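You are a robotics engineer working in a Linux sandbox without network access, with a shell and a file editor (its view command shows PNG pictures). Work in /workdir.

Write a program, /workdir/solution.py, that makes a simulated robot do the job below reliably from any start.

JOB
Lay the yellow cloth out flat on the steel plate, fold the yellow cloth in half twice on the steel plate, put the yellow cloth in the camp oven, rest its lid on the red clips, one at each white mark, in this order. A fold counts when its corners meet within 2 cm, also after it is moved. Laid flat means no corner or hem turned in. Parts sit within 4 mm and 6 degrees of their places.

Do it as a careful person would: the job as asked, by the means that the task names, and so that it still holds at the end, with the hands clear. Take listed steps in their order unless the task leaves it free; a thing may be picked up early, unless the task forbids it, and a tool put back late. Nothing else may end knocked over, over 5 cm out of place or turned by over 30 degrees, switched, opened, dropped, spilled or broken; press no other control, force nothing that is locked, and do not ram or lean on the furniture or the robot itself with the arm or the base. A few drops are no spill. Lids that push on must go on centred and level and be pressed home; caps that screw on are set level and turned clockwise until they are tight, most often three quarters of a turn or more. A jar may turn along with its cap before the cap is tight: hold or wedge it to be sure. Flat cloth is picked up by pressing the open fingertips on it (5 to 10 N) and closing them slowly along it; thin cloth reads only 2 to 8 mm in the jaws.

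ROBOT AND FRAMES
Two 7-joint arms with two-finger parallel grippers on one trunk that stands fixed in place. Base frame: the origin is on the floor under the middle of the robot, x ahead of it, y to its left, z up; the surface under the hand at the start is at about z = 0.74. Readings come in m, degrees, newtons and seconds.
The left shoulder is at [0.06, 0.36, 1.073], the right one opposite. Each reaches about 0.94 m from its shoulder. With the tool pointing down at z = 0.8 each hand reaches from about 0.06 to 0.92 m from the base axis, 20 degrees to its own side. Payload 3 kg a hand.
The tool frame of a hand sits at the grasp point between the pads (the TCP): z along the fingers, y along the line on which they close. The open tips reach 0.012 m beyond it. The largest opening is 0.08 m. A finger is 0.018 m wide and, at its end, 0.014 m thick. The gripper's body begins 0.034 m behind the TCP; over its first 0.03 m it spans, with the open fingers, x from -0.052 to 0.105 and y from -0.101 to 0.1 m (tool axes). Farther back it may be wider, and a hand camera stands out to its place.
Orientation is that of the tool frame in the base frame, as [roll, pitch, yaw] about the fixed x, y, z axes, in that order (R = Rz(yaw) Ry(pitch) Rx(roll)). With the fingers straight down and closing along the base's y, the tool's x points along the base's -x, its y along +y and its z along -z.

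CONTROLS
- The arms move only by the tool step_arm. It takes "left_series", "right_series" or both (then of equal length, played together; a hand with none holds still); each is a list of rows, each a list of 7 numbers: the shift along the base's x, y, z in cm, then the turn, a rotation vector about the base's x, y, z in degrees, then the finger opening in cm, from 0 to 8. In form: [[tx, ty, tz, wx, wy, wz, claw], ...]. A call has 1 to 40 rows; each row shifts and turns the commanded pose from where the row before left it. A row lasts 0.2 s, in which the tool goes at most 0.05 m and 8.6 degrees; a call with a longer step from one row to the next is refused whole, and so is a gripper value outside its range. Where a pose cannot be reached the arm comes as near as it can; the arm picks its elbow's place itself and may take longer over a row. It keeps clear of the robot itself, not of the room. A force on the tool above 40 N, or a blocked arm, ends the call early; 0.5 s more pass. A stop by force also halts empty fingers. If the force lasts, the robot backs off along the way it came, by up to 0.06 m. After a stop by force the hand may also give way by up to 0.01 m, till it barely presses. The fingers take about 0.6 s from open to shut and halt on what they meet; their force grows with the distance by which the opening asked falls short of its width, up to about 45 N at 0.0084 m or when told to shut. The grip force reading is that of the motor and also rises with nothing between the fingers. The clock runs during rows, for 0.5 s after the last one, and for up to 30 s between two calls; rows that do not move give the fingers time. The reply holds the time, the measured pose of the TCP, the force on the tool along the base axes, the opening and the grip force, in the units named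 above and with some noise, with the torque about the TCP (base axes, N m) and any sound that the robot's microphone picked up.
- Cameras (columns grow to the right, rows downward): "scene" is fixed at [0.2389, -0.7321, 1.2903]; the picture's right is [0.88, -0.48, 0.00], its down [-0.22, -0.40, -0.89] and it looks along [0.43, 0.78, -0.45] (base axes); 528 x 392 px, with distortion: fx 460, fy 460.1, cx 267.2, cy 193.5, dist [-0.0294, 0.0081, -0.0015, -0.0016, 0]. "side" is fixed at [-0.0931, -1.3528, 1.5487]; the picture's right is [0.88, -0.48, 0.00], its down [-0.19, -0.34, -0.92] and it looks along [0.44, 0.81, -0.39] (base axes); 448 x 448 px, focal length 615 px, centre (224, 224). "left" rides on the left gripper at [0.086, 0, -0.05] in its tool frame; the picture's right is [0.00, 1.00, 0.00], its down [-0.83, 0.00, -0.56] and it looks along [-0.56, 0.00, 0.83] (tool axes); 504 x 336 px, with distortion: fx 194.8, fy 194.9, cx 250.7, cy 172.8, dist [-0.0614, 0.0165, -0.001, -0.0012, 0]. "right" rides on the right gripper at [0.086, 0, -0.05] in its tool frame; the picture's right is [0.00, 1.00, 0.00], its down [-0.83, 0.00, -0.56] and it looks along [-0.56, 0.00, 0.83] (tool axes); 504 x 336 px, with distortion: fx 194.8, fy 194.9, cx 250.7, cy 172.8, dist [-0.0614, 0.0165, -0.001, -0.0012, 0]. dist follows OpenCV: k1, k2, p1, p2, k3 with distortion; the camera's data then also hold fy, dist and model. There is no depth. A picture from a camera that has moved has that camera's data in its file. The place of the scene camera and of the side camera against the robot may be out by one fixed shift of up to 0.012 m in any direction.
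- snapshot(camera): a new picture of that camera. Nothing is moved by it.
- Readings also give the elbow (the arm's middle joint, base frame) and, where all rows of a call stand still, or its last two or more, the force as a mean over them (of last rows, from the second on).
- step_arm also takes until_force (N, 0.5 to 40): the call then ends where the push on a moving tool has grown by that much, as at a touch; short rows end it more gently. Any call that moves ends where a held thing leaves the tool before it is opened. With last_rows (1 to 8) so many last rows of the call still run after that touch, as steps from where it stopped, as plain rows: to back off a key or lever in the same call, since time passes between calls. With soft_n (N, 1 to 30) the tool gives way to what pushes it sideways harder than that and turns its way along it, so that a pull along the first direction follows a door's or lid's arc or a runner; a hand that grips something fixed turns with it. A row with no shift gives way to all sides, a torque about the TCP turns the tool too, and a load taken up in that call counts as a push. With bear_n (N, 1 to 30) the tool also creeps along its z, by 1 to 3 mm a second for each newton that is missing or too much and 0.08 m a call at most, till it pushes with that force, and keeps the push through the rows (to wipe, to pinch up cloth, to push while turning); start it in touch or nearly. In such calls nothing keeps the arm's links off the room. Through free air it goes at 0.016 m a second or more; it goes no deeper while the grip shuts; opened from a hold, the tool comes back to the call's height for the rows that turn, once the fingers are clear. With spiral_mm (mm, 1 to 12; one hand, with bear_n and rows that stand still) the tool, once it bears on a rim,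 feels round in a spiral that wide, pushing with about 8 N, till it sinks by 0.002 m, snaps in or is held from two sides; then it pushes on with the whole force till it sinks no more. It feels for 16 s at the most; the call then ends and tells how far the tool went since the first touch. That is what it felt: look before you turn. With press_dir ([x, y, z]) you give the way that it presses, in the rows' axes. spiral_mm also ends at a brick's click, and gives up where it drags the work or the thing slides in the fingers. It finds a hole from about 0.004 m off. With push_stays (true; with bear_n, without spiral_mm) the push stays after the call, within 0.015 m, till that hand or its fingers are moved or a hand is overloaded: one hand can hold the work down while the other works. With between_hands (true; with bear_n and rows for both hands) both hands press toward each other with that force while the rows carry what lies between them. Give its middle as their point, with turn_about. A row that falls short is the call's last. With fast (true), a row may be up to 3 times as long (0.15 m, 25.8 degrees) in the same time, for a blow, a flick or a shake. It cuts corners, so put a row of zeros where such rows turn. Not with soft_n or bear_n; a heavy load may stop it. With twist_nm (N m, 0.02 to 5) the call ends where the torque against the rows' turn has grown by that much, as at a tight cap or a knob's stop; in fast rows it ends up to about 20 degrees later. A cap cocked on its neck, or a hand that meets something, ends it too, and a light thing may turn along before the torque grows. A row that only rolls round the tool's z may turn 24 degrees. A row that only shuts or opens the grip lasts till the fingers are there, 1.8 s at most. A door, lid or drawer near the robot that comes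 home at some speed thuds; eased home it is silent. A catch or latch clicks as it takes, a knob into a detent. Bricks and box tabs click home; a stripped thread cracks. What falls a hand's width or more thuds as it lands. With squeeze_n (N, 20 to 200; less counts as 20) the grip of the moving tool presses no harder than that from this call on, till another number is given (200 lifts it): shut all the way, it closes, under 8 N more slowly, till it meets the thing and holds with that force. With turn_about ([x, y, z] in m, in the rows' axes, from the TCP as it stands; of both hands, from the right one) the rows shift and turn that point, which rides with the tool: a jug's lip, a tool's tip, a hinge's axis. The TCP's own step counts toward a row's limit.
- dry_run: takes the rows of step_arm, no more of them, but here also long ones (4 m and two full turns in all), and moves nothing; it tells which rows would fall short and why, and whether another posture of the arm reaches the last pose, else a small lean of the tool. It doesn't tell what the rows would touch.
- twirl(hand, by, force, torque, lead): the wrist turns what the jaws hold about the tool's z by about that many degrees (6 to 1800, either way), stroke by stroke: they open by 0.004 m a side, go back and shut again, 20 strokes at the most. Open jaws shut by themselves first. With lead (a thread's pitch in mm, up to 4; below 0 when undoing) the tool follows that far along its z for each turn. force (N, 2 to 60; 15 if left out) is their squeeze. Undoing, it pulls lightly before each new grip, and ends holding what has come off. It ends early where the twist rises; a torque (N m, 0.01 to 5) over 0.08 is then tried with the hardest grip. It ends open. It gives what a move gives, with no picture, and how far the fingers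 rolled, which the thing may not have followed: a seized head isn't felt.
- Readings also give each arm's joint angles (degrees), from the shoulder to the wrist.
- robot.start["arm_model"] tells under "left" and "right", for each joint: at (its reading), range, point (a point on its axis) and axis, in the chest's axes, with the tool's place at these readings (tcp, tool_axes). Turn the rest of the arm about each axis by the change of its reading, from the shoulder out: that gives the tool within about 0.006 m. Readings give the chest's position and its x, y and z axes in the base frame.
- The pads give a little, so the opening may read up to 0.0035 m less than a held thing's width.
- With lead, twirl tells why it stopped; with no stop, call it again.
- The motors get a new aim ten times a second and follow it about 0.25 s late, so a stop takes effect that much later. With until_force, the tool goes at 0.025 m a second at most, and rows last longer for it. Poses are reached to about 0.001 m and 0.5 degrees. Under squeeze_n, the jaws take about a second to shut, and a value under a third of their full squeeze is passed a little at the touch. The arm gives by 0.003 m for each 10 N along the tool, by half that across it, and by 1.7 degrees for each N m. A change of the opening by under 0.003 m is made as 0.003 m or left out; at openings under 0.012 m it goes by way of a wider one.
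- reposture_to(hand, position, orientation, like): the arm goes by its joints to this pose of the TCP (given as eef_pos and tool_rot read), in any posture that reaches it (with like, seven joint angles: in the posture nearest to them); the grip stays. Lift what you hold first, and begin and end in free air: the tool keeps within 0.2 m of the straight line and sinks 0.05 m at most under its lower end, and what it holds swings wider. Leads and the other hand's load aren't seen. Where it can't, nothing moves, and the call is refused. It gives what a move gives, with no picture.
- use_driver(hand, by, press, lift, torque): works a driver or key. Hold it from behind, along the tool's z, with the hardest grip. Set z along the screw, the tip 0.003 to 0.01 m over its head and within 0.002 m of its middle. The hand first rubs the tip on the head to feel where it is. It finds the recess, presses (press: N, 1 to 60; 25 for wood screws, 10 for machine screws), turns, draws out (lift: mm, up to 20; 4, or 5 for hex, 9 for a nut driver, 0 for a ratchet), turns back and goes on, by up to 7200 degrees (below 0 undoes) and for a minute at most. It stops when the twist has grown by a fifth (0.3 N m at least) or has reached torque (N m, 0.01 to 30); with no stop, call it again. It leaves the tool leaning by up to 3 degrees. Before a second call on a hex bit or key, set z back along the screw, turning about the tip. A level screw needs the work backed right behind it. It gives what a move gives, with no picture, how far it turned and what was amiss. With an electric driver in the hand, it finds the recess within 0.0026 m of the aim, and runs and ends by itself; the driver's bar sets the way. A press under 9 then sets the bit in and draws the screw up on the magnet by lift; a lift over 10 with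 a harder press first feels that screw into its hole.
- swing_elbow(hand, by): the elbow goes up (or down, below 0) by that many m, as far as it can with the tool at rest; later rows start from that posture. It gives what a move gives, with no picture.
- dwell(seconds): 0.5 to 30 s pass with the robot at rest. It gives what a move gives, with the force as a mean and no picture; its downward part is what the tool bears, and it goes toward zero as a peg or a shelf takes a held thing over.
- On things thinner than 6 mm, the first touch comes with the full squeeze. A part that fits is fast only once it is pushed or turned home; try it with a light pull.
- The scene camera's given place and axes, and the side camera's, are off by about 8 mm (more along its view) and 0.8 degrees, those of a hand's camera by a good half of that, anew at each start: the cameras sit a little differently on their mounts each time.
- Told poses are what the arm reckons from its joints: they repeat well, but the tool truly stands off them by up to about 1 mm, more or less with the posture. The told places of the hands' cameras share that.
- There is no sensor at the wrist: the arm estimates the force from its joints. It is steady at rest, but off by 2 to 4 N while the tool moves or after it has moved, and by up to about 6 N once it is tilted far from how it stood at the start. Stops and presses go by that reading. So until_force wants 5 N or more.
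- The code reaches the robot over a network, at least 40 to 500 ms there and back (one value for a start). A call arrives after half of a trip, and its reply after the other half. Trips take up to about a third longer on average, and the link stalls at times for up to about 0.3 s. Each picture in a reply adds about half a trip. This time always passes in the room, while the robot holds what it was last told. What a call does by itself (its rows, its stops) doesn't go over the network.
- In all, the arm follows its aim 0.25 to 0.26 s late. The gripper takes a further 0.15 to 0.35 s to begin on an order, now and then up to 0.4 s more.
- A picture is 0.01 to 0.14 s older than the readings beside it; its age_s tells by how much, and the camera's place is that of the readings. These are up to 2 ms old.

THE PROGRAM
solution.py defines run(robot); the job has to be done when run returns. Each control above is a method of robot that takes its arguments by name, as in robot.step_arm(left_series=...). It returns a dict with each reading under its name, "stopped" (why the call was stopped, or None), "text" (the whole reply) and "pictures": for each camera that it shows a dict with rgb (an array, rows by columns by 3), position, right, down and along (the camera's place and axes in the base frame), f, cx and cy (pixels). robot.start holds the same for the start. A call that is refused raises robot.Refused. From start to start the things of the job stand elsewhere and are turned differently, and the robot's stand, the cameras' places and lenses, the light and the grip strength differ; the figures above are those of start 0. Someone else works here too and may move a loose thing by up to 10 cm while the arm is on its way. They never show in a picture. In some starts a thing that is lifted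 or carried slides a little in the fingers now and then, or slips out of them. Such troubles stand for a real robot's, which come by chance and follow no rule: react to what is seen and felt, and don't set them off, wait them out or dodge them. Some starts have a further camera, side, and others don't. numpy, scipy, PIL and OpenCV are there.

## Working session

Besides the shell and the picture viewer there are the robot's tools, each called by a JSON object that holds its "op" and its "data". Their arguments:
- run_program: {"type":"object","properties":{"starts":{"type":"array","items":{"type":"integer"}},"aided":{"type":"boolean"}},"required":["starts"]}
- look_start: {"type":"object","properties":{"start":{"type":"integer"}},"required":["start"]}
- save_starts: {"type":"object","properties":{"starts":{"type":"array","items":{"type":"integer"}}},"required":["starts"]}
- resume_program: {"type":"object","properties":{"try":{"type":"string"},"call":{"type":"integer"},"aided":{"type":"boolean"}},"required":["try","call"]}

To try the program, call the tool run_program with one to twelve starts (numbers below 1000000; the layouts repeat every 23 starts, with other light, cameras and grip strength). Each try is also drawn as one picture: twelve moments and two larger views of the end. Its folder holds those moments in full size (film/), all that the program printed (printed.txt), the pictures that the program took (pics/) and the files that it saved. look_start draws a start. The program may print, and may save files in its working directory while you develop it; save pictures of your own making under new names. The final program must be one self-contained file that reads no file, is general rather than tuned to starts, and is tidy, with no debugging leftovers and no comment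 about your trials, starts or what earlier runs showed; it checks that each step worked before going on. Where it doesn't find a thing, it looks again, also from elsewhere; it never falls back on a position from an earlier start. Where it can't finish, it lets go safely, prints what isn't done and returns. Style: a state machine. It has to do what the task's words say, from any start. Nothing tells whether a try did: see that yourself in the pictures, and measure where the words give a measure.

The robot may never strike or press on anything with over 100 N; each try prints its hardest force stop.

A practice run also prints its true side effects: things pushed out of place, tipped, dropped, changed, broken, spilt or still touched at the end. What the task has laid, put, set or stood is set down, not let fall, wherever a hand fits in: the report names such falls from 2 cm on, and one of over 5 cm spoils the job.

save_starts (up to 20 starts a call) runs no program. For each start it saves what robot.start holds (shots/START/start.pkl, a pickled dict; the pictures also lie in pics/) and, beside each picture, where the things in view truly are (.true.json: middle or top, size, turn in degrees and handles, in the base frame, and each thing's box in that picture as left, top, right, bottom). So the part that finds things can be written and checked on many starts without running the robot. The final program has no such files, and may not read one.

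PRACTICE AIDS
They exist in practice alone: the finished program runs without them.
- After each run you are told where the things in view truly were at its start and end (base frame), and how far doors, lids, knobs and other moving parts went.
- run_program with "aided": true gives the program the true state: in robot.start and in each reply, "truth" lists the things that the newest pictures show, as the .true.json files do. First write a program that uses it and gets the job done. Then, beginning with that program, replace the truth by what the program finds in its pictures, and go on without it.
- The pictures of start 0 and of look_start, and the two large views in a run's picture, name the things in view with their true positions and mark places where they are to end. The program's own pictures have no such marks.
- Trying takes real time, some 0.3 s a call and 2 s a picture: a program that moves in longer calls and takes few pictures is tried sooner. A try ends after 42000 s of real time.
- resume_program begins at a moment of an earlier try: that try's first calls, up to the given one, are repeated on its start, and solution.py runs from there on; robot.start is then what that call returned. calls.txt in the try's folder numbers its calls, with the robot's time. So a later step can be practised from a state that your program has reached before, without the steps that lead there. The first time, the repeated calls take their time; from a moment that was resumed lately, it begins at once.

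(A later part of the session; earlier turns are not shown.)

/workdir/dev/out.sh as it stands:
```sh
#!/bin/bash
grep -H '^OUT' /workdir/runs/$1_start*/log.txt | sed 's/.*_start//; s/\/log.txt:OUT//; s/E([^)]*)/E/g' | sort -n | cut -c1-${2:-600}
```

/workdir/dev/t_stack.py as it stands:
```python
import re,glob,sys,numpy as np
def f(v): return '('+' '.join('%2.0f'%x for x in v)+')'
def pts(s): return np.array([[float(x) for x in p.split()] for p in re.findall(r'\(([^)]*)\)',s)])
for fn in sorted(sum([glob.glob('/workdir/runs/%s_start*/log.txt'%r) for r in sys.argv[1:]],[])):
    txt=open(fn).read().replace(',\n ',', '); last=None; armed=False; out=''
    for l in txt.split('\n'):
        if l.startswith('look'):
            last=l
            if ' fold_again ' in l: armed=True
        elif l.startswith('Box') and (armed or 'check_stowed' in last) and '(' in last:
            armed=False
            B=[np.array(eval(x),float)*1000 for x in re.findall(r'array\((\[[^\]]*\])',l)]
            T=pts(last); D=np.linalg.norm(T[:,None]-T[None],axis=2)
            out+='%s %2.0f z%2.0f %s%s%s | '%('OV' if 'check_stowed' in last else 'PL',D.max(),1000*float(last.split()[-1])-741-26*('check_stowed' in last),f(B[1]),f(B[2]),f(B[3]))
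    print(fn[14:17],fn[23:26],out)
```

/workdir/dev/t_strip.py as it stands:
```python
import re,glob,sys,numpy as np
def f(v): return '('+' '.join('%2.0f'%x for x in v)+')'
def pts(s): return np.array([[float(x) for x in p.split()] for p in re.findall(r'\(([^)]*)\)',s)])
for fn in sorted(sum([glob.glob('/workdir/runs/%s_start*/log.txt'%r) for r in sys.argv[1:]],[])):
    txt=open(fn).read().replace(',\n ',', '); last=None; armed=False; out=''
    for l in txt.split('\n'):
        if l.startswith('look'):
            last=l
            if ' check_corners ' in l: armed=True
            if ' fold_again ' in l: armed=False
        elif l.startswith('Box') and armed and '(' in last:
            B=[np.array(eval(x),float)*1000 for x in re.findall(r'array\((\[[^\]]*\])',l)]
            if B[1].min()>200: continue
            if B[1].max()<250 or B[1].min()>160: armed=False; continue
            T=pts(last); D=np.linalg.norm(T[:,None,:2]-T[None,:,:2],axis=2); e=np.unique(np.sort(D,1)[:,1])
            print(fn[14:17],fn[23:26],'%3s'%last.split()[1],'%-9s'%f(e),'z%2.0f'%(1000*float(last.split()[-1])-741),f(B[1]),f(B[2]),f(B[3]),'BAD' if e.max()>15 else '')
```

```bash
cd /workdir/dev; ./out.sh 167 2500; python3 t_stack.py 167; python3 t_strip.py 167 | grep -v "[0-9][0-9][0-9])  *z"
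```

```text
328 0.32 h 0.62 d86 0.74 !spread 0.28 h !hang 0.29 h 0.46 h 0.57 s12 0.58 s18 0.58 o183 0.72 s70 0.73 s24 0.72 o197 1.04 sm 1.03 E F1[4 7] t F1[4 7] s-105 0.54 o198 0.53 unfold 0.52 h 0.48 s81 0.49 s6 0.48 d127 0.79 s-87 0.67 o180 1.05 sm 1.04 E 1.05 sm 1.05 E 1.05 E F1[4 10] t F1[3 10] o ov17(-22 -7)(-21 -2) !fold_again F1[4 10]2.8/3.1 in F1[2 10] o ov14(-21 -3)(-20 -1) e29/32,37 tab11,14 F2[9]2.8/2.8:137+141(-6 6)(-4 -2)(-3 0) F2[9]:137+141(-6 6)(-4 -2)(-3 0) o OV[11]:137+137 0 /1.3 0 /0.0 0 /1.5 0 /0.5 0 /0.5 dz0 dz8 !rest_lid !rest_lid dz-0 dz0 lid(-1 -1 69)0/0 4 clips r1 t2 z0 a1
329 0.33 h 0.57 d96 0.79 s0 0.79 o195 1.01 sm 1.03 E F1[4 5] t F1[4 5] o ov15(-15 -2)(-14 -4) e34/36,43 tab10,14 F2[9]2.8/2.4:138+138(-6 -5)(-4 -6)(-5 -4) F2[9]:138+138(-6 -5)(-4 -6)(-5 -4) o OV[12]:138+137 0 /0.8 0 /0.6 0 /1.0 0 /0.4 0 /0.7 dz1 dz0 lid(0 -1 69)0/0 3 clips r1 t0 z0 a0
330 0.32 h 0.59 d105 0.89 s6 0.87 o193 1.03 sm 1.04 E F1[3 4] t F1[3 5] o ov15(-20 -2)(-17 -5) e38/38,45 tab10,16 F2[9]2.8/2.8:139+139(-7 -5)(-4 -7)(-5 -3) F2[9]:139+140(-7 -5)(-4 -7)(-5 -3) o OV[11]:139+137 -8 /0.4 0 /0.5 0 /1.3 0 /0.6 0 /0.5 !fetch_lid dz-1 dz-0 lid(-1 0 69)0/0 5 clips r1 t2 z0 a1
331 0.32 h 0.55 s18 0.55 d104 0.87 s6 0.86 o198 0.99 sm 1.02 E 1.03 E F1[5 13] t F1[5 13] o ov14(-20 -3)(-14 -4) !fold_again F1[7 12]3.1/2.9 in F1[7 12] o ov13(-19 0)(-13 -3) e36/38,46 tab6,16 F2[9]3.0/2.9:137+136(-8 -4)(-2 -1)(-5 -1) F2[9]:137+137(-8 -4)(-2 -1)(-5 -1) o OV[14]:138+137 0 /1.1 0 /0.5 0 /1.4 0 /0.8 0 /0.8 dz-0 dz1 lid(1 1 69)0/0 2 clips r0 t1 z0 a1
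332 0.32 h 0.53 s18 0.53 d83 0.70 o194 1.00 sm 1.02 s-105 0.99 s-97 0.96 s71 0.90 s-24 0.94 h 0.55 h 0.35 h 0.59 s-36 0.59 d111 0.75 s81 0.75 o169 1.00 sm 1.00 s-104 0.91 s-101 0.73 d177 0.71 s73 0.71 o175 0.84 s-103 0.80 o181 1.00 sm 1.02 E F1[3 8] t F1[3 7] o ov13(-14 -7)(-11 2) e44/47,48 tab11,12 F2[12]2.7/2.7:138+140(0 -6)(-3 -2)(3 3) F2[12]:138+140(0 -6)(-3 -2)(3 3) o OV[16]:138+137 0 /1.0 -8 /0.8 0 /0.4 0 /0.9 0 /1.3 dz0 dz0 lid(0 -1 69)0/0 2 clips r0 t1 z0 a1
333 0.32 h 0.59 d89 0.85 s0 0.85 o195 1.01 sm 1.03 E F1[6 11] t F1[6 10] o ov14(-14 -5)(-14 -1) e37/37,41 tab11,14 F2[8]2.8/2.5:139+139(-4 -5)(-3 -7)(-3 -2) F2[8]:139+139(-4 -5)(-3 -7)(-3 -2) o OV[10]:138+136 0 /0.7 0 /0.4 0 /0.6 0 /0.8 0 /0.6 dz0 dz0 lid(0 1 69)0/0 5 clips r1 t1 z0 a0
334 0.31 h 0.64 s12 0.63 d85 0.83 s0 0.83 o191 1.01 sm 1.05 E F1[4 5] t F1[4 5] o ov15(-16 -5)(-15 0) e34/36,40 tab9,12 F2[7]2.5/2.7:139+139(-3 -4)(0 -3)(1 1) F2[7]:139+139(-3 -4)(0 -3)(1 1) o OV[14]:138+135 0 /1.5 8 /0.1 0 /0.4 0 /0.0 0 /1.2 dz-0 dz0 lid(-1 0 69)0/0 5 clips r2 t1 z0 a1
335 0.32 h 0.60 d100 0.80 s6 0.79 o193 1.05 sm 1.05 E 1.05 E 1.06 E !spread 0.24 h 0.35 h 0.78 s-30 0.78 o200 0.98 sm 1.04 s74 0.96 s-77 0.85 s18 0.98 d201 0.95 !spread 0.29 h 0.42 h 0.58 s18 0.58 o163 0.97 sm 1.03 E 1.04 E F1[2 20] t F1[3 19] s-106 0.54 o208 0.51 unfold 0.52 h 0.51 s77 0.52 s-12 0.51 o195 0.56 unfold 0.40 s0 0.39 d133 0.77 s12 0.78 o200 0.75 s-113 0.71 o169 1.02 sm 1.03 E 1.03 E F1[6 15] o200 0.55 unfold 0.30 h 0.49 h 0.42 h 0.37 h 0.52 s-111 0.51 !spread 0.50 d116 0.33 unfold 0.37 h 0.42 s6 0.42 d129 0.70 s6 0.70 !spread 0.23 h 0.24 h 0.39 h 0.35 h 0.49 s88 0.49 o206 0.68 s-124 0.67 !spread 0.65 s-98 0.67 s48 0.69 s-24 0.71 s24 0.71 h !hang 0.71 d153 0.74 o148 0.86 sm 0.91 s-105 0.88 d195 0.95 s6 0.89 o194 1.01 sm 1.03 E 1.04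 E 1.05 E F1[9 12] t F1[9 11] o o ov16(-15 -6)(-7 2) e41/42,43 tab7,8 F2[15]2.6/2.9:137+141(-2 4)(6 -3)(9 -3) F2[15]:138+141(-2 4)(6 -3)(9 -3) o OV[19]:138+138 0 /1.3 0 /2.9 0 /0.5 0 /1.2 0 /1.7 dz0 dz-1 lid(0 1 69)0/0 3 clips r1 t1 z0 a1
336 0.33 h 0.68 s-36 0.69 o187 1.05 sm 1.05 E 1.06 sm 1.06 E F1[2 4] t F1[2 4] o ov15(-19 -5)(-19 0) e30/35,38 tab9,12 F2[10]2.7/2.6:137+143(-5 7)(-3 -2)(-4 -1) F2[10]:138+142(-5 7)(-3 -2)(-4 -1) o OV[14]:137+137 0 /0.4 0 /2.3 0 /1.9 0 /1.6 0 /1.5 dz-0 dz0 lid(0 0 69)-1/0 5 clips r0 t2 z0 a1
337 0.33 h 0.63 s-42 0.62 d113 0.78 o153 0.97 sm 1.03 E F1[5 7] o204 0.48 unfold 0.33 h !hang 0.33 h 0.50 s67 0.49 !spread 0.48 s0 0.49 !spread 0.49 s0 0.49 !spread 0.57 h !hang 0.58 h 0.47 s12 0.46 d86 0.73 o181 1.00 sm 1.03 E F1[5 7] t F1[6 7] o ov14(-17 -3)(-11 1) e32/33,34 tab10,11 F2[5]2.4/2.8:137+140(-1 1)(-4 -1)(1 -1) F2[5]:137+140(-1 1)(-4 -1)(1 -1) o OV[11]:137+136 0 /1.4 0 /0.7 0 /0.6 0 /1.5 0 /1.4 dz0 dz-0 lid(0 -1 69)0/0 5 clips r1 t2 z0 a2
338 0.32 h 0.66 d119 0.86 s24 0.81 s0 0.83 o198 1.07 sm 1.06 E F1[2 5] t F1[4 5] o ov15(-17 -1)(-14 -5) e38/41,44 tab7,13 F2[6]2.6/2.6:139+139(-3 -3)(-1 -4)(-3 -1) F2[6]:140+139(-3 -3)(-1 -4)(-3 -1) o OV[7]:139+137 0 /2.3 0 /1.8 0 /1.4 0 /0.1 0 /0.6 dz1 dz-0 lid(0 1 69)0/0 5 clips r1 t2 z0 a2
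339 0.33 h 0.64 s18 0.64 d95 0.77 o142 0.96 sm 0.99 s-104 0.85 s-107 0.78 d189 1.01 o196 1.02 sm 1.03 E F1[7 7] t F1[7 7] o ov15(-14 -6)(-10 1) e37/36,37 tab6,7 F2[12]2.6/2.5:138+140(0 -6)(4 -3)(9 1) !draw_oven F2[12]:139+139(0 -6)(4 -3)(9 1) o OV[20]:140+140 0 /0.4 !set_clip S r309 A135/D:500 !set_clip S r308 A135/D:457 !set_clip S r308 A134/D:546 !stand_clip S r308 A139/D:515 !set_clip S r307 A135/D:475 !set_clip S r307 A135/D:485 !set_clip S r307 A136/D:485 !set_clip S r307 A135/D:480 !set_clip S r308 A135/D:459 !set_clip S r308 A135/D:489 !set_clip S r307 A135/D:504 !set_clip 1 clips r0 t1 z0 a1
167 328 PL  9 z18 (137 141)( 2  1  2  2)( 0  0  1  0) | OV 11 z21 (137 137)( 2  2  3  2)( 0  0  0  2) | 
167 329 PL  9 z20 (138 138)( 2  2  1  3)( 0  0  0  1) | OV 12 z23 (138 137)( 3  2  1  2)( 1  0  3  1) | 
167 330 PL  9 z17 (139 139)( 3  1  1  3)( 0  0  0  3) | OV 11 z20 (139 137)( 2  2  2  2)( 1  0  3  0) | 
167 331 PL  9 z19 (137 136)( 2  2  1  2)( 0  0  0  0) | OV 14 z21 (138 137)( 3  3  2  3)( 0  0  5  1) | 
167 332 PL 12 z21 (138 140)( 1  2  2  3)( 0  3  0  0) | OV 16 z22 (138 137)( 2  1  2  2)( 0  0  5  0) | 
167 333 PL  8 z19 (139 139)( 2  2  1  3)( 0  0  0  1) | OV 10 z19 (138 136)( 3  2  1  2)( 0  0  2  0) | 
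167 334 PL  7 z19 (139 139)( 2  1  2  3)( 0  0  0  0) | OV 14 z20 (138 135)( 3  3  2  2)( 4  0  3  0) | 
167 335 PL 15 z15 (137 141)( 2  2  2  2)( 0  1  2  0) | OV 19 z18 (138 138)( 2  2  2  2)( 0  0  2  2) | 
167 336 PL 10 z20 (137 143)( 1  3  3  2)( 0  0  1  0) | OV 14 z20 (137 137)( 2  1  3  2)( 0  0  1  3) | 
167 337 PL  5 z18 (137 140)( 1  2  3  2)( 0  0  1  0) | OV 11 z19 (137 136)( 2  1  3  2)( 0  0  2  0) | 
167 338 PL  6 z16 (139 139)( 2  2  2  2)( 0  0  0  0) | OV  7 z16 (139 137)( 3  3  2  1)( 0  0  0  0) | 
167 339 PL 12 z19 (138 140)( 2  1  2  4)( 0  0  2  2) | OV 20 z20 (140 140)( 3  1  2  3)( 1  0  4  1) | 
167 328  27 ( 4  7)   z20 (136 279) ( 5  4  3  2) ( 0  2  2  2) 
167 328  28 ( 4  7)   z20 (280 137) ( 2  3  3  6) ( 1  2  3  0) 
167 328  29 ( 3  7)   z20 (137 276) ( 3  3  6  2) ( 2  1  0  2) 
167 328  30 (16 38)   z22 (136 281) ( 6  4  8  9) ( 3  1  7  7) BAD
167 328  48 ( 3  5)   z13 (136 277) ( 2  3  2  4) ( 0  0  0  0) 
167 328  49 ( 2  5)   z14 (279 137) ( 3  2  2  2) ( 0  1  1  0) 
167 329  19 ( 4  4)   z14 (135 275) ( 3  2  6  2) ( 0  2  0  0) 
167 329  20 ( 4  4)   z14 (276 136) ( 4  5  1  3) ( 2  0  0  0) 
167 330  19 ( 3  4)   z17 (136 276) ( 6  2  4  3) ( 0  1  1  0) 
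167 330  20 ( 3  4)   z14 (278 137) ( 2  4  3  5) ( 2  0  0  0) 
167 331  24 ( 5 11)   z15 (135 275) ( 4  2  3  3) ( 0  3  0  0) 
167 331  25 ( 5 11)   z10 (277 134) ( 3  2  3  3) ( 2  0  1  0) 
167 332  43 ( 3  7)   z17 (138 274) ( 4  2  4  2) ( 1  3  1  0) 
167 332  44 ( 3  6)   z17 (276 137) ( 4  3  2  3) ( 3  0  0  1) 
167 333  22 ( 6  7)   z16 (139 275) ( 4  2  6  2) ( 0  1  1  0) 
167 333  23 ( 6  6)   z15 (277 137) ( 2  5  1  3) ( 1  0  0  0) 
167 334  24 ( 4  5)   z16 (140 275) ( 4  2  4  2) ( 0  1  1  0) 
167 334  25 ( 4)      z14 (277 137) ( 2  3  1  4) ( 1  0  0  0) 
167 335  50 ( 2 10)   z17 (136 277) ( 3  2  2  2) ( 0  4  1  0) 
167 335  51 ( 3 11)   z16 (279 137) ( 2  2  2  4) ( 5  1  0  0) 
167 335  52 ( 3 10)   z17 (138 275) ( 4  3  5  2) ( 3  0  1  5) 
167 335  53 (15 46)   z17 (129 278) ( 4  5  4  5) ( 2  0  4  8) BAD
167 335  73 ( 5  6)   z22 (139 276) ( 9  3  5  3) ( 0  3  5  3) 
167 335 118 ( 3 11)   z14 (137 276) ( 2  2  4  3) ( 0  0  1  0) 
167 335 119 ( 3 10)   z14 (278 137) ( 3  2  2  3) ( 0  0  1  0) 
167 336  25 ( 1  4)   z12 (140 277) ( 2  3  3  2) ( 0  1  0  0) 
167 336  26 ( 0  4)   z11 (278 138) ( 2  3  2  2) ( 0  1  1  0) 
167 337  19 ( 4  6)   z21 (136 276) ( 6  3  4  4) ( 0  0  1  3) 
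167 337  42 ( 1  5)   z13 (136 275) ( 5  3  4  3) ( 1  3  0  0) 
167 337  43 ( 2  6)   z13 (276 136) ( 2  4  1  5) ( 0  1  3  0) 
167 338  22 ( 2  5)   z12 (140 279) ( 4  2  3  2) ( 0  1  0  0) 
167 338  23 ( 4  5)   z11 (280 138) ( 2  2  2  4) ( 0  0  0  0) 
167 339  27 ( 2  7)   z24 (137 274) ( 3  2  2  3) ( 3  0  3  0) 
167 339  28 ( 2  7)   z23 (276 135) ( 1  3  1  4) ( 0  2  0  2) 
```

```bash
cd /workdir/dev; f=/workdir/runs/167_start339/log.txt; grep -n "^[a-z_]*: \|^Not" $f | head -30; n=$(grep -n "^draw_oven: " $f | head -1 | cut -d: -f1); sed -n "$((n-32)),$((n+2))p" $f | cut -c1-220; cat src/75_fitter.py
```

```text
331:draw_oven: the wall of the oven is not in the fingers
461:set_clip: a pose is out of reach
528:set_clip: a pose is out of reach
594:set_clip: a pose is out of reach
657:stand_clip: a hand lost its hold
718:set_clip: a pose is out of reach
784:set_clip: a pose is out of reach
850:set_clip: a pose is out of reach
919:set_clip: a pose is out of reach
987:set_clip: a pose is out of reach
1052:set_clip: a pose is out of reach
1118:set_clip: a pose is out of reach
1186:set_clip: a pose is out of reach
1194:Not done: set the clips, rest the lid on them
  566.8 l(590 144 775) q10/-5/-20 y-93 w30.1 F(1 -2 0) r(589 38 775) q-8/-11/-10 y94 w30.5 F(-1 3 3)  
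  568.2 l(584 145 817) q23/-7/0 y-92 w30.1 F(1 -1 -1) r(585 39 817) q10/-11/7 y92 w30.5 F(-1 3 -0)  
  569.2 l(584 144 843) q27/-6/3 y-92 w30.1 F(0 0 -1) r(585 38 844) q11/-8/10 y92 w30.5 F(-3 2 0)  
  571.7 l(584 144 885) q34/-3/8 y-92 w30.1 F(1 -1 -1) r(564 -276 994) q33/33/30 y92 w30.5 F(0 1 -1)  
  572.9 l(584 144 980) q48/13/22 y-92 w79.6 F(0 -1 0)  
  576.5 l(620 126 1019) q-21/-42/16 y-179 w79.6 F(-1 -2 -0)  
  577.5 l(620 125 1019) q-21/-42/16 y-179 w79.6 F(-0 -2 0)  
look 32 inspect left 577.5 (583 161 741)(583 155 743)(587 158 744)(592 162 746) 0.27 0.76
Box(centre=array([0.65359592, 0.09251302]), yaw=np.float64(0.4595371155834414), size=array([0.13787069, 0.13971647]), side_gaps=array([0.00218787, 0.00122962, 0.00180644, 0.00375353]), corner_gaps=array([0.        , 0.  
  580.3 l(565 384 994) q-42/-39/-1 y-179 w79.6 F(0 0 0)  
  581.8 r(612 -268 994) q33/24/30 y92 w80.0 F(-0 4 1)  
  584.8 r(702 -259 990) q26/-34/15 y181 w80.0 F(-1 3 3)  
  587.4 r(721 -232 989) q68/-74/38 y180 w80.0 F(-1 1 2)  
  588.4 r(723 -231 990) q68/-74/38 y180 w80.0 F(-1 3 3)  
look 33 draw_oven right 588.4 (583 161 741)(583 155 743)(587 158 744)(592 162 746) 0.27 0.76
rim 235.0 0.9574 -0.0009
  590.0 r(724 -231 990) q67/-74/38 y180 w29.6 F(0 3 2)  
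  593.8 r(738 -324 905) q4/-3/50 y137 w29.6 F(0 2 -0)  
  594.8 r(737 -324 862) q4/-4/47 y136 w29.6 F(0 3 -0)  
  596.8 r(738 -325 837) q4/-4/44 y136 w29.6 F(-0 1 2) {'until_force': 10} 
  598.4 r(738 -325 837) q4/-4/44 y136 w0.0 F(-0 1 2)  
  600.0 r(738 -325 837) q4/-4/44 y136 w30.0 F(-0 1 2)  
Traceback (most recent call last):
  File "solution.py", line 1793, in run
    state = state()
  File "solution.py", line 2122, in draw_oven
    self.fitter.draw_oven(oven, -shift * unit(heading(arm)), turn)
    ~~~~~~~~~~~~~~~~~~~~~^^^^^^^^^^^^^^^^^^^^^^^^^^^^^^^^^^^^^^^^^
  File "solution.py", line 1413, in draw_oven
    raise Trouble('the wall of the oven is not in the fingers')
<run_path>.Trouble: the wall of the oven is not in the fingers

draw_oven: the wall of the oven is not in the fingers
  602.6 l(565 385 1012) q-42/-39/3 y-179 w49.6 F(1 -1 0) r(738 -325 855) q4/-4/45 y136 w50.4 F(2 1 1)  
  604.5 l(565 384 884) q-40/-36/-24 y-179 w49.6 F(2 -1 1) r(564 -275 993) q9/-0/48 y136 w50.4 F(1 1 -1)  
# ---------------------------------------------------------------- handling the oven, the clips and the lid

CAMERA = np.array([0.086, 0.0, -0.05])      # a hand camera's place in its tool frame
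CLOSE_UP = 0.125                # the camera's height over a clip or its place
OVERVIEW = 0.24                 # and over the oven or the lid


def leaning(toward):
    """Fingers swung toward a heading, which adds reach and points the camera straight down."""
    return tool(toward + 180, -30)


class Fitter:
    """What the hands do to the oven, the clips and the lid.

    A part and its place are looked at from like poses, so that the camera's errors cancel.
    """

    def __init__(self, arms, plate):
        self.arms, self.z = arms, plate.z

    def viewpoint(self, hand, xy, z, toward, opening=None):
        """The pose that puts the camera at this place, or as near to it as the arm reaches."""
        arm, axes = xy - SHOULDER[hand], leaning(toward)
        camera = at(SHOULDER[hand] + arm * min(1.0, (0.89 if z < self.z + 0.24 else 0.84) / length(arm)), z)
        return Pose(camera - axes @ CAMERA, axes, opening)

    def look_down(self, hand, xy, z, toward=0.0, opening=None):
        pose = self.viewpoint(hand, xy, z, toward, opening)
        shift = pose.place - self.arms.tcp(hand)
        if length(shift[:2]) > 0.15 or abs(shift[2]) > 0.07 or np.trace(pose.axes.T @ self.arms.axes(hand)) < 2.9:
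            self.arms.fly(hand, Pose(at(pose.place, max(pose.place[2], self.z + 0.17)), pose.axes, opening))
        self.arms.arrive({hand: pose})
        return self.arms.look(hand)

    def see_round(self, hand, around, radius, z, back=0.0):
        """A view of a round edge from above its middle, or from so far back; and where that middle is."""
        for _ in range(3):
            view = self.look_down(hand, around - [back, 0], z + OVERVIEW, opening=None if self.arms.holds(hand) else 8)
            around, last = vote_circle(view, around, 0.16, radius, z), around
            if length(around - last) < 0.025:
                break
        return view, around

    def see_oven(self, around, yaw=None, back=0.055):
        """The oven, and the view in which it was found."""
        view, around = self.see_round('right', around, RIM - WALL / 2, self.z + RIM_TOP, back)
        return find_oven(view, around, self.z, yaw), view

    def see_lid(self, hand, around, z):
        return find_lid(*self.see_round(hand, around, LID - WALL, z + LID_EDGE), z)

    def draw_oven(self, oven, shift, turn):
        """Pinch the oven's wall and draw it along; taken beside the line of pull, it turns by itself."""
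        arms, side = self.arms, heading(shift) - np.degrees(np.arcsin(np.clip(0.06 * np.radians(turn) / length(shift), -0.7, 0.7)))

        def way(share, height, opening=None):
            angle = side + share * turn
            return {'right': Pose(at(ring(oven.centre + share * shift, RIM, angle), self.z + RIM_TOP + height), tool(angle - 90), opening)}

        arms.travel(way(0, 0.07, 3))
        arms.arrive(way(0, 0.025))
        if arms.move(way(0, 0.001), step=0.004, until_force=10):
            raise Trouble('the fingers met the rim of the oven')
        try:
            arms.work(('right',), [0, 0])
            if not 0.002 < arms.width('right') < 0.01:
                raise Trouble('the wall of the oven is not in the fingers')
            arms.move(way(1, 0.001), step=0.004, turn=2)
        finally:
            arms.work(('right',), [3, 3])
        arms.rise(('right',), self.z + RIM_TOP + 0.06)

    def clip_grip(self, xy, toward, z):
        """The pose whose fingertips stand on a rail or rim of height z, at the two ends of a clip at xy."""
        axes = leaning(toward)
        return Pose(at(xy - 0.0025 * unit(toward), z) - TIP * axes[:, 2], axes)

    def see_clip(self, place, top, toward):
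        """A clip from straight above, followed a little way if it is not quite at this place."""
        for _ in range(3):
            view = self.look_down('right', place, top + CLOSE_UP, toward, 3.2)
            seen = [clip for clip in find_clips(view, place, 0.035, top) if clip.size[0] > CLIP[0] - 0.003]
            if not seen:
                break
            if length(seen[0].place - place) < 0.008:
                return seen[0]
            place = seen[0].place
        raise Slipped('the clip is not where it should be')

    def take_clip(self, clip, seat, toward):
        """Lift a clip by its ends off what it sits on; returns how far ahead of and above the intended grip it is held."""
        arms = self.arms
        LOGCLIP(self, clip)
        toward += wrap(clip.yaw + 90 - toward, 180)
        arms.move({'right': self.clip_grip(clip.place, toward, seat + 0.03)})
        arms.arrive({'right': self.clip_grip(clip.place, toward, seat + 0.009)}, within=0.0006, step=0.02)
        if arms.move({'right': Pose(arms.tcp('right') - 0.0078 * UP)}, step=0.003, until_force=12):
            raise Trouble('the fingers met the clip too soon')
        arms.work(('right',), [0, 0, 0])
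        self.check_clip()
        grip = arms.tcp('right') - self.clip_grip(clip.place, toward, seat).place
        arms.move({'right': Pose(arms.tcp('right') + 0.022 * UP)}, step=0.006)
        self.check_clip()
        return grip[:2] @ unit(toward), grip[2]

    def check_clip(self):
        if abs(self.arms.width('right') - CLIP[0] + 0.001) > 0.003:
            raise Slipped('the clip is not in the fingers')

    def facing(self, oven, mark):
        """The heading, inward or outward, that the right hand leans to at a mark."""
        reach = heading(ring(oven.centre, RIM, mark) - SHOULDER['right']) - 25
        return reach + wrap(mark - reach, 180)

    def see_mark(self, oven, mark):
        """Carry the held clip to a mark; returns the middle of the rim there."""
        arms, seat = self.arms, self.z + RIM_TOP
        pose = self.viewpoint('right', ring(oven.centre, RIM - 0.014, mark), seat + CLIP_BACK + CLOSE_UP, self.facing(oven, mark))
        arms.carry('right', pose)
        place = spot_mark(arms.look('right'), ring(oven.centre, RIM - WALL / 2, mark), mark, seat)
        LOGMARK(self, place, mark)
        return place

    def set_clip(self, place, seat, toward, grip):
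        """Lower the held clip onto the rim, feeling for its slot, and let go once it is borne."""
        arms = self.arms
        for offset in (0, 0.8, -0.8, 1.6, -1.6, 2.4, -2.4, 3.2, -3.2):
            self.check_clip()
            aim = self.clip_grip(place + (grip[0] + offset / 1000) * unit(toward), toward, seat + grip[1])
            arms.arrive({'right': Pose(aim.place + 0.022 * UP, aim.axes)}, within=0.0005, step=0.02)
            borne = arms.move({'right': Pose(arms.tcp('right') - 0.031 * UP)}, step=0.003, until_force=8)
            short = arms.tcp('right')[2] - aim.place[2]
            if borne and abs(short) < 0.006:
                break
            arms.move({'right': Pose(at(arms.tcp('right'), aim.place[2] + 0.024))}, step=0.01)
            if short < 0:
                raise Trouble('there is no rim under the clip')
        else:
            raise Trouble('the clip does not go over the rim')
        OUT.append('%.0f' % (offset * 10))
        arms.work(('right',), [3.2, 3.2])
        arms.move({'right': Pose(arms.tcp('right') + 0.03 * UP)}, step=0.012)

    def draw_lid(self, lid, goal):
        """Hook the left fingertips behind the lid's raised edge and draw it along the table."""
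        arms, way = self.arms, unit(heading(goal - lid.centre))
        lean = np.interp(length(lid.centre - SHOULDER['left']), (0.9, 0.95), (30, 40))
        axes = tool(heading(lid.centre - SHOULDER['left']) + 180, -lean)

        def tips(xy, height):
            return {'left': Pose(at(xy, self.z + height) - TIP * axes[:, 2], axes, 0)}

        hook, low = lid.centre + (LID - 0.029) * way, LID_TOP + 0.008
        arms.travel(tips(hook + 0.03 * way, 0.1))
        arms.arrive(tips(hook, 0.04))
        if arms.move(tips(hook, low), step=0.004, until_force=10):
            raise Trouble('the fingers met the lid too soon')
        arms.move(tips(goal + (LID - 0.015) * way, low), step=0.008)
        arms.move(tips(goal + (LID - 0.025) * way, 0.03), tips(goal + (LID - 0.025) * way, 0.1), step=0.02)

    def lid_grip(self, hand, lid, height=0.0, opening=None):
        yaw = -90 * SIDE[hand] + wrap(lid.yaw + 90 * SIDE[hand], 180)
        return {hand: Pose(at(lid.centre, lid.z + HANDLE - 0.004 + height), tool(yaw), opening)}

    def take_lid(self, hand, lid):
        arms = self.arms
        arms.travel(self.lid_grip(hand, lid, 0.07, 5))
        arms.arrive(self.lid_grip(hand, lid, 0.035), within=0.001)
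        if arms.move(self.lid_grip(hand, lid), step=0.005, until_force=10):
            raise Trouble('the fingers met the lid too soon')
        arms.work((hand,), [0, 0, 0])
        self.check_lid(hand)

    def carry_lid(self, hand, goal):
        """Take the held lid to where the Lid goal says and lower it; returns how far above that it comes to rest."""
        arms, now, aim = self.arms, self.arms.tcp(hand), self.lid_grip(hand, goal, 0.013)[hand]
        yaw = attitude(hand, arms.axes(hand))[2]
        axes = tool(yaw + wrap(goal.yaw - yaw, 180))
        high = max(now[2], aim.place[2] - 0.013)
        high += 0.025 if high > self.z + LID_SEAT else 0.015
        arms.move({hand: Pose(at(now, high))}, step=0.008)
        arms.move({hand: Pose(at(aim.place, high), axes)}, step=0.02, turn=5)
        arms.arrive({hand: Pose(aim.place, axes)}, within=0.001, step=0.006)
        self.check_lid(hand)
        arms.move({hand: Pose(arms.tcp(hand) - 0.02 * UP)}, step=0.002, until_force=8)
        return arms.tcp(hand)[2] - aim.place[2] + 0.013

    def leave_lid(self, hand):
        self.arms.work((hand,), [2, 3, 4, 5])
        self.arms.move({hand: Pose(self.arms.tcp(hand) + 0.06 * UP)}, step=0.02)

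    def check_lid(self, hand):
        if not 0.008 < self.arms.width(hand) < 0.016:
            raise Slipped('the handle of the lid is not in the fingers')
```

```bash
cd /workdir/dev; f=/workdir/runs/167_start339/log.txt; sed -n "332,345p" $f | cut -c1-160 | grep -v Box; echo ...; sed -n "395,462p" $f | cut -c1-170 | grep -v "File\|\^\^\|^    "; python3 moved.py 167 2>/dev/null | head -20
```

```text
  602.6 l(565 385 1012) q-42/-39/3 y-179 w49.6 F(1 -1 0) r(738 -325 855) q4/-4/45 y136 w50.4 F(2 1 1)  
  604.5 l(565 384 884) q-40/-36/-24 y-179 w49.6 F(2 -1 1) r(564 -275 993) q9/-0/48 y136 w50.4 F(1 1 -1)  
  606.1 l(709 392 981) q28/-34/6 y-179 w79.6 F(0 -1 0)  
  610.0 l(619 124 1018) q-21/-41/16 y-179 w79.6 F(1 -1 0)  
  611.0 l(619 124 1018) q-21/-41/16 y-179 w79.6 F(1 -1 0)  
look 34 inspect left 611.0 (583 161 741)(583 155 743)(587 158 744)(592 162 746) 0.27 0.76
  612.0 r(564 -275 994) q9/-0/49 y136 w50.4 F(0 1 -1)  
  612.8 l(660 107 1019) q-19/-33/17 y-179 w79.6 F(1 -1 0)  
  618.4 l(653 92 883) q10/-7/46 y-15 w79.6 F(0 2 -0)  
  619.8 l(653 93 789) q8/-9/36 y-15 w79.6 F(0 1 1)  
  620.8 l(653 92 762) q8/-9/34 y-15 w79.6 F(1 -1 -0)  
  622.8 l(654 93 757) q7/-10/34 y-15 w79.6 F(-1 -1 5) {'bear_n': 6} 
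  625.2 l(594 99 757) q7/-10/27 y-15 w79.7 F(4 1 8) {'bear_n': 6} 
...
  704.6 r(618 -331 788) q48/-119/21 y186 w31.6 F(0 4 1)  
  705.8 r(618 -331 781) q48/-120/21 y186 w31.6 F(1 2 3) {'until_force': 12} 
  707.4 r(618 -331 781) q48/-120/21 y186 w18.0 F(1 2 3)  
  708.8 r(617 -331 803) q49/-116/19 y186 w18.0 F(0 2 1)  
  711.2 r(850 -314 879) q48/-78/38 y169 w18.0 F(0 2 3)  
look 42 set_clip right 711.2 (748 -399 767)(751 -397 770)(743 -391 771)(736 -385 775) 0.27 0.787
rim patch 0.621
mark -11 r-0.7 t1.2
  712.8 r(903 -323 870) q47/-73/42 y169 w18.0 F(-2 2 4)  
  713.6 r(904 -323 870) q47/-73/42 y169 w18.0 F(-1 2 3)  
  714.4 r(903 -324 870) q47/-73/42 y169 w18.0 F(-1 3 3)  
  717.3 r(904 -324 848) q47/-76/41 y169 w18.0 F(0 3 3) {'until_force': 8} stopped in row 11 (right hand): the force on the tool changed by as much as was asked; the comma
  718.7 r(904 -324 848) q48/-76/41 y169 w32.0 F(-0 2 2)  
  719.9 r(904 -324 877) q48/-74/42 y169 w32.0 F(-1 2 1)  
  720.9 r(863 -315 880) q47/-76/39 y169 w32.0 F(-2 2 0)  
look 43 check_clip right 720.9 (748 -399 767)(751 -397 770)(743 -391 771)(736 -385 775) 0.27 0.787
  722.7 r(759 -321 981) q59/-70/37 y169 w79.6 F(1 3 1)  
  725.4 r(702 -258 990) q25/-34/15 y181 w79.6 F(-1 2 1)  
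  728.2 r(681 -301 989) q74/-73/32 y180 w79.6 F(0 3 2)  
  729.2 r(681 -300 990) q74/-73/32 y180 w79.6 F(-0 4 2)  
look 44 check_clips right 729.2 (748 -399 767)(751 -397 770)(743 -391 771)(736 -385 775) 0.27 0.787
rim 237.0 0.9409 -0.0009
  730.3 r(708 -297 990) q71/-72/34 y180 w79.6 F(-2 2 2)  
  733.1 r(702 -258 990) q26/-35/15 y181 w79.6 F(-2 4 2)  
  736.5 r(563 -222 914) q72/-92/24 y180 w79.6 F(2 1 3)  
  737.7 r(566 -222 858) q62/-107/29 y180 w79.6 F(-1 4 3)  
look 45 take_clip right 737.7 (748 -399 767)(751 -397 770)(743 -391 771)(736 -385 775) 0.27 0.787
  739.8 r(571 -281 813) q54/-119/23 y188 w32.4 F(-2 2 2)  
look 46 take_clip right 739.8 (748 -399 767)(751 -397 770)(743 -391 771)(736 -385 775) 0.27 0.787
clip [-0.6  0.5] 0.6 [19.4 12.2]
  740.8 r(612 -277 809) q51/-114/23 y186 w32.4 F(-1 2 2)  
  742.0 r(612 -278 789) q51/-119/26 y187 w32.4 F(0 3 3)  
  742.8 r(612 -278 788) q50/-118/25 y187 w32.4 F(-1 1 4)  
  744.0 r(612 -278 780) q50/-120/25 y187 w32.4 F(-0 1 3) {'until_force': 12} 
  745.6 r(612 -278 780) q50/-120/25 y187 w18.0 F(-0 1 3)  
  747.0 r(612 -278 803) q51/-116/24 y187 w18.0 F(-1 3 0)  
  751.3 r(816 -242 880) q90/-82/62 y241 w18.0 F(0 0 1)  
look 47 set_clip right 751.3 (748 -399 767)(751 -397 770)(743 -391 771)(736 -385 775) 0.27 0.787
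rim patch 0.5828
mark 61 r-0.8 t-0.3
  753.0 r(843 -198 869) q92/-84/62 y241 w18.0 F(0 0 0)  
  754.6 r(842 -199 869) q92/-85/62 y240 w18.0 F(0 1 0)   right hand out of reach, approached as far as the arm can: row 1 (row 1: joint 2, 7 at its end (1 is at the shoul
Traceback (most recent call last):
<run_path>.Unreachable: a pose is out of reach

set_clip: a pose is out of reach
  759.6 r(621 -30 887) q70/-88/83 y135 w18.0 F(0 2 1)  
054_start100 |  oven@oven/oven [-29, -3, 0] | n lid@lid1/lid0 [-73, -115, 0] | n lid@held/hover [-154, -251, 6]
054_start102 |  oven@oven/oven [-21, -5, 0] | n lid@lid1/lid0 [-96, -132, 0] | n lid@held/hover [-151, -219, 14]
054_start103 |  oven@oven/oven [-21, -3, 0] | n lid@lid1/lid0 [-88, -127, 0] | n lid@held/hover [-157, -233, 13]
054_start106 |  oven@oven/oven [-20, -6, 0] | n lid@lid1/lid0 [-102, -139, 0] | n lid@held/hover [-152, -216, 12]
054_start107 |  oven@oven/oven [-30, -10, 0] | n lid@lid1/lid0 [-86, -122, 0] | n lid@held/hover [-156, -227, 13]
055_start101 |  oven@oven/oven [-14, -7, 0] | n lid@lid1/lid0 [-117, -148, 0]
055_start104 | n lid@lid1/lid0 [-107, -148, 0] | n lid@held/hover [-153, -215, 13] | n lid@lid2/held [0, 1, -13] | n lid@held/hover [136, -357, 102] | n lid@lid3/held [1, -1, -13]
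055_start105 |  oven@oven/oven [-12, -7, 0] | n lid@lid1/lid0 [-111, -153, 0] | n lid@held/hover [-157, -216, 12] | n lid@lid2/held [1, 0, -12] | n lid@held/hover [123, -363, 102]
055_start110 |  oven@oven/oven [-15, -1, 0] | n lid@lid1/lid0 [-102, -140, 0] | n lid@held/hover [-156, -216, 13] | n lid@lid2/held [0, 0, -13]
055_start111 |  oven@oven/oven [-38, -14, 0] | n lid@lid1/lid0 [-80, -119, 0] | n lid@held/hover [-154, -241, 13] | n lid@lid2/held [0, -1, -13] | n lid@held/hover [128, -310, 101]
068_start10 | n lid@fetch_lid/fetch_lid [-95, -154, 0]
068_start3 | clip@take_clip [0.849, -0.383, 0.746] 90
068_start5 | clip@take_clip [0.607, -0.237, 0.758] 90
134_start200 | n lid@fetch_lid/fetch_lid [-113, -190, 0]
134_start201 | n lid@fetch_lid/fetch_lid [-134, -216, 0]
134_start202 | n lid@fetch_lid/fetch_lid [79, 48, 0]
134_start203 |  oven@inspect/check_corners [-7, -99, 0] | n lid@fetch_lid/fetch_lid [-88, -166, 0]
134_start204 | n lid@fetch_lid/fetch_lid [-95, -145, 0]
134_start207 | n lid@fetch_lid/fetch_lid [-125, -180, 0]
134_start208 | n lid@fetch_lid/fetch_lid [-123, -195, 0]
```

```bash
cd /workdir/dev; sed -n '1,140p' src/50_oven.py; cat callat.py
```

```text
# ---------------------------------------------------------------- the oven, its clips and its lid

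RIM = 0.128                     # radius of the middle of the oven's wall
WALL = 0.004
MARK = 0.034                    # how far a white mark runs down the wall
RIM_TOP = 0.092                 # heights above the table
LUG_TOP = 0.07
RAIL_TOP = 0.025
BOARD_TOP = 0.008
OVEN_FLOOR = 0.026
LID_SEAT = 0.089                # of the lid's underside, when it rests on the clips
CLIP = np.array([0.020, 0.013])
CLIP_BACK = 0.005               # how far a clip stands above what it sits on
CLIP_LEG = 0.015                # and how far it reaches below
CLIP_SLOT = 0.005
LID = 0.136                     # the lid's radius, and heights above its underside
LID_TOP = 0.010
LID_EDGE = 0.025
HANDLE = 0.046


@dataclass
class Oven:
    centre: np.ndarray
    yaw: float                  # heading of the white mark at right angles to the lugs; the lid's handle belongs along it

    @property
    def marks(self):
        return self.yaw + 72.0 * np.arange(5)


@dataclass
class Clip:
    place: np.ndarray
    yaw: float                  # of its length
    size: np.ndarray


@dataclass
class Lid:
    centre: np.ndarray
    yaw: float                  # of its handle
    z: float                    # of its underside


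def vote_circle(view, around, reach, radius, z):
    """The likeliest centre of a round wall of this inner radius: dark within, light on top, and the green table without."""
    step = 0.002
    plan = Plan(view, around, reach + radius + 0.01, z, step)
    ticks = np.arange(-int(radius / step) - 5, int(radius / step) + 6) * step
    spokes = np.dstack(np.meshgrid(ticks, ticks))
    radii = np.maximum(np.linalg.norm(spokes, axis=2, keepdims=True), step)
    score = 0
    for channel, edge, steep in ((LIGHT, radius, 0.06), (GREEN, radius + WALL, 0.035)):
        slope = np.nan_to_num(np.dstack(np.gradient(cv2.GaussianBlur(plan.colours[..., channel], (5, 5), 0.9))[::-1]))
        slope /= np.maximum(np.linalg.norm(slope, axis=2, keepdims=True), steep)
        band = np.exp(-((radii - edge) / 0.002) ** 2)
        kernel = np.float32(spokes / radii * band / band.sum())
        score += sum(cv2.filter2D(slope[..., k], -1, kernel[..., k], borderType=cv2.BORDER_CONSTANT) for k in (0, 1))
    score[np.linalg.norm(plan.xy - around, axis=2) > reach] = -2
    return plan.xy[np.unravel_index(np.argmax(score), score.shape)]


def find_rim(view, around, reach, radius, z):
    """The centre of a round edge, where a dark inner wall meets its light top; None if there is none."""
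    centre = vote_circle(view, around, reach, radius, z)
    angles, offsets = np.arange(0, 360, 1.5), np.arange(-0.005, 0.0051, 0.00025)
    light = view.sample(at(ring(centre, radius + offsets, angles[:, None]), z))[..., LIGHT]
    rise = ndimage.gaussian_filter1d(np.exp(light), 3, axis=1, order=1)
    good = np.isfinite(rise).all(1) & (np.nan_to_num(rise).max(1) > 0.005)
    rise = rise[good]
    peak = np.maximum(rise - 0.6 * rise.max(1, keepdims=True), 0) * (np.abs(offsets - offsets[np.argmax(rise, 1), None]) < 0.002)
    points = ring(centre, radius + peak @ offsets / peak.sum(1), angles[good])
    if len(points) < 80:
        return None

    def gaps(x):
        return np.linalg.norm(points - x[:2], axis=1) - x[2]

    x = least_squares(gaps, np.r_[centre, radius], loss='cauchy', f_scale=0.0007).x
    LOGRIM(len(points), np.mean(np.abs(gaps(x)) < 0.0015), x[2] - radius)
    return x[:2] if np.sum(np.abs(gaps(x)) < 0.0015) > max(80, len(points) / 2) and abs(x[2] - radius) < 0.005 else None


def find_marks(view, centre, top):
    """Headings of the five white marks, from their lower ends inside the wall."""
    angles = np.arange(0, 360, 0.25)
    depths = np.linspace(MARK - 0.012, MARK - 0.003, 6)
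    light = np.mean([view.sample(at(ring(centre, RIM - WALL / 2, angles), top - depth))[:, LIGHT] for depth in depths], 0)
    light[unit(angles).T @ (view.place[:2] - centre) > RIM - 0.025] = np.nan
    flanks = np.maximum(np.roll(light, 18), np.roll(light, -18))
    stripe = ndimage.uniform_filter1d(np.nan_to_num(np.clip(light - flanks, 0, 1)), 15, mode='wrap').reshape(5, -1)
    best = np.argmax(stripe.sum(0))
    if (stripe[:, best] > 0.15).sum() < 2:
        raise Trouble('the white marks are not in sight')
    return Oven(centre, angles[best]).marks


def find_oven(view, around, z, yaw=None):
    """The oven from above. A lug tells which mark is which, unless a rough yaw is given."""
    centre = find_rim(view, around, 0.16, RIM - WALL / 2, z + RIM_TOP)
    if centre is None:
        raise Trouble('the oven is not in sight')
    marks = find_marks(view, centre, z + RIM_TOP)
    if yaw is not None:
        return Oven(centre, min(marks, key=lambda mark: abs(wrap(mark - yaw))))

    def lug(angle):
        if unit(angle) @ (view.place[:2] - centre) < 0.03:
            return 0.0
        spots = ring(centre, RIM + 0.015, angle + np.array([[-8, -4, 0, 4, 8], [15, 16, 17, 18, 19], [-15, -16, -17, -18, -19]]))
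        on, *beside = view.sample(at(spots, z + LUG_TOP)).mean(1) * (4, 0, 1)
        return np.nan_to_num(min(length(on - other) for other in beside))

    lugs = [max(lug(mark - 90), lug(mark + 90)) for mark in marks]
    LOGRIM('lug', *sorted(lugs)[-2:])
    if max(lugs) < 0.15:
        raise Trouble('no lug of the oven is in sight')
    return Oven(centre, marks[np.argmax(lugs)])


def spot_mark(view, around, mark, top):
    """The middle of the rim at a mark, from a camera just inside the wall, which sees the mark as a small patch."""
    step, middle = 0.0002, top - MARK / 2
    ticks = np.arange(-75, 76) * step
    grid = around + ticks[:, None, None] * unit(mark) + ticks[:, None] * unit(mark + 90)
    light = np.nan_to_num(view.sample(at(grid, middle))[..., LIGHT])
    deep = abs((around - view.place[:2]) @ unit(mark)) * MARK / (view.place[2] - middle)
    patch, flank = (ndimage.uniform_filter(light, (2 * int(deep / step / 2) + 1, wide)) for wide in (39, 13))
    patch = ndimage.gaussian_filter(patch - (np.roll(flank, 30, 1) + np.roll(flank, -30, 1)) / 2, 2)[40:-40, 40:-40]
    best = np.unravel_index(np.argmax(patch), patch.shape)
    LOGRIM('patch', patch[best])
    if patch[best] < 0.15:
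        raise Trouble('the white mark is not where it was')
    return grid[40:-40, 40:-40][best] + (WALL / 2 + 0.0002) * unit(mark)


def red(plan):
    return (plan.colours[..., GREEN] < -0.36) & (plan.colours[..., WARM] > 0.5)

# callat.py run 'pattern' nth starts... : the number of the snapshot call of that look
import sys,re
run,pat,nth=sys.argv[1:4]; out={}
for s in sys.argv[4:]:
    d='/workdir/runs/%s_start%s/'%(run,s); looks=[l.split() for l in open(d+'log.txt') if l.startswith('look')]
    L=[l for l in looks if re.search(pat,' '.join(l[:4]))]
    if not L: continue
    t=float(L[int(nth)][4]); C=[l.split() for l in open(d+'calls.txt') if l[0].isdigit()]
    out[int(s)]=[int(c[0]) for c in C if float(c[1])>=t-0.05 and c[3]=='snapshot'][0]
print(out)
```

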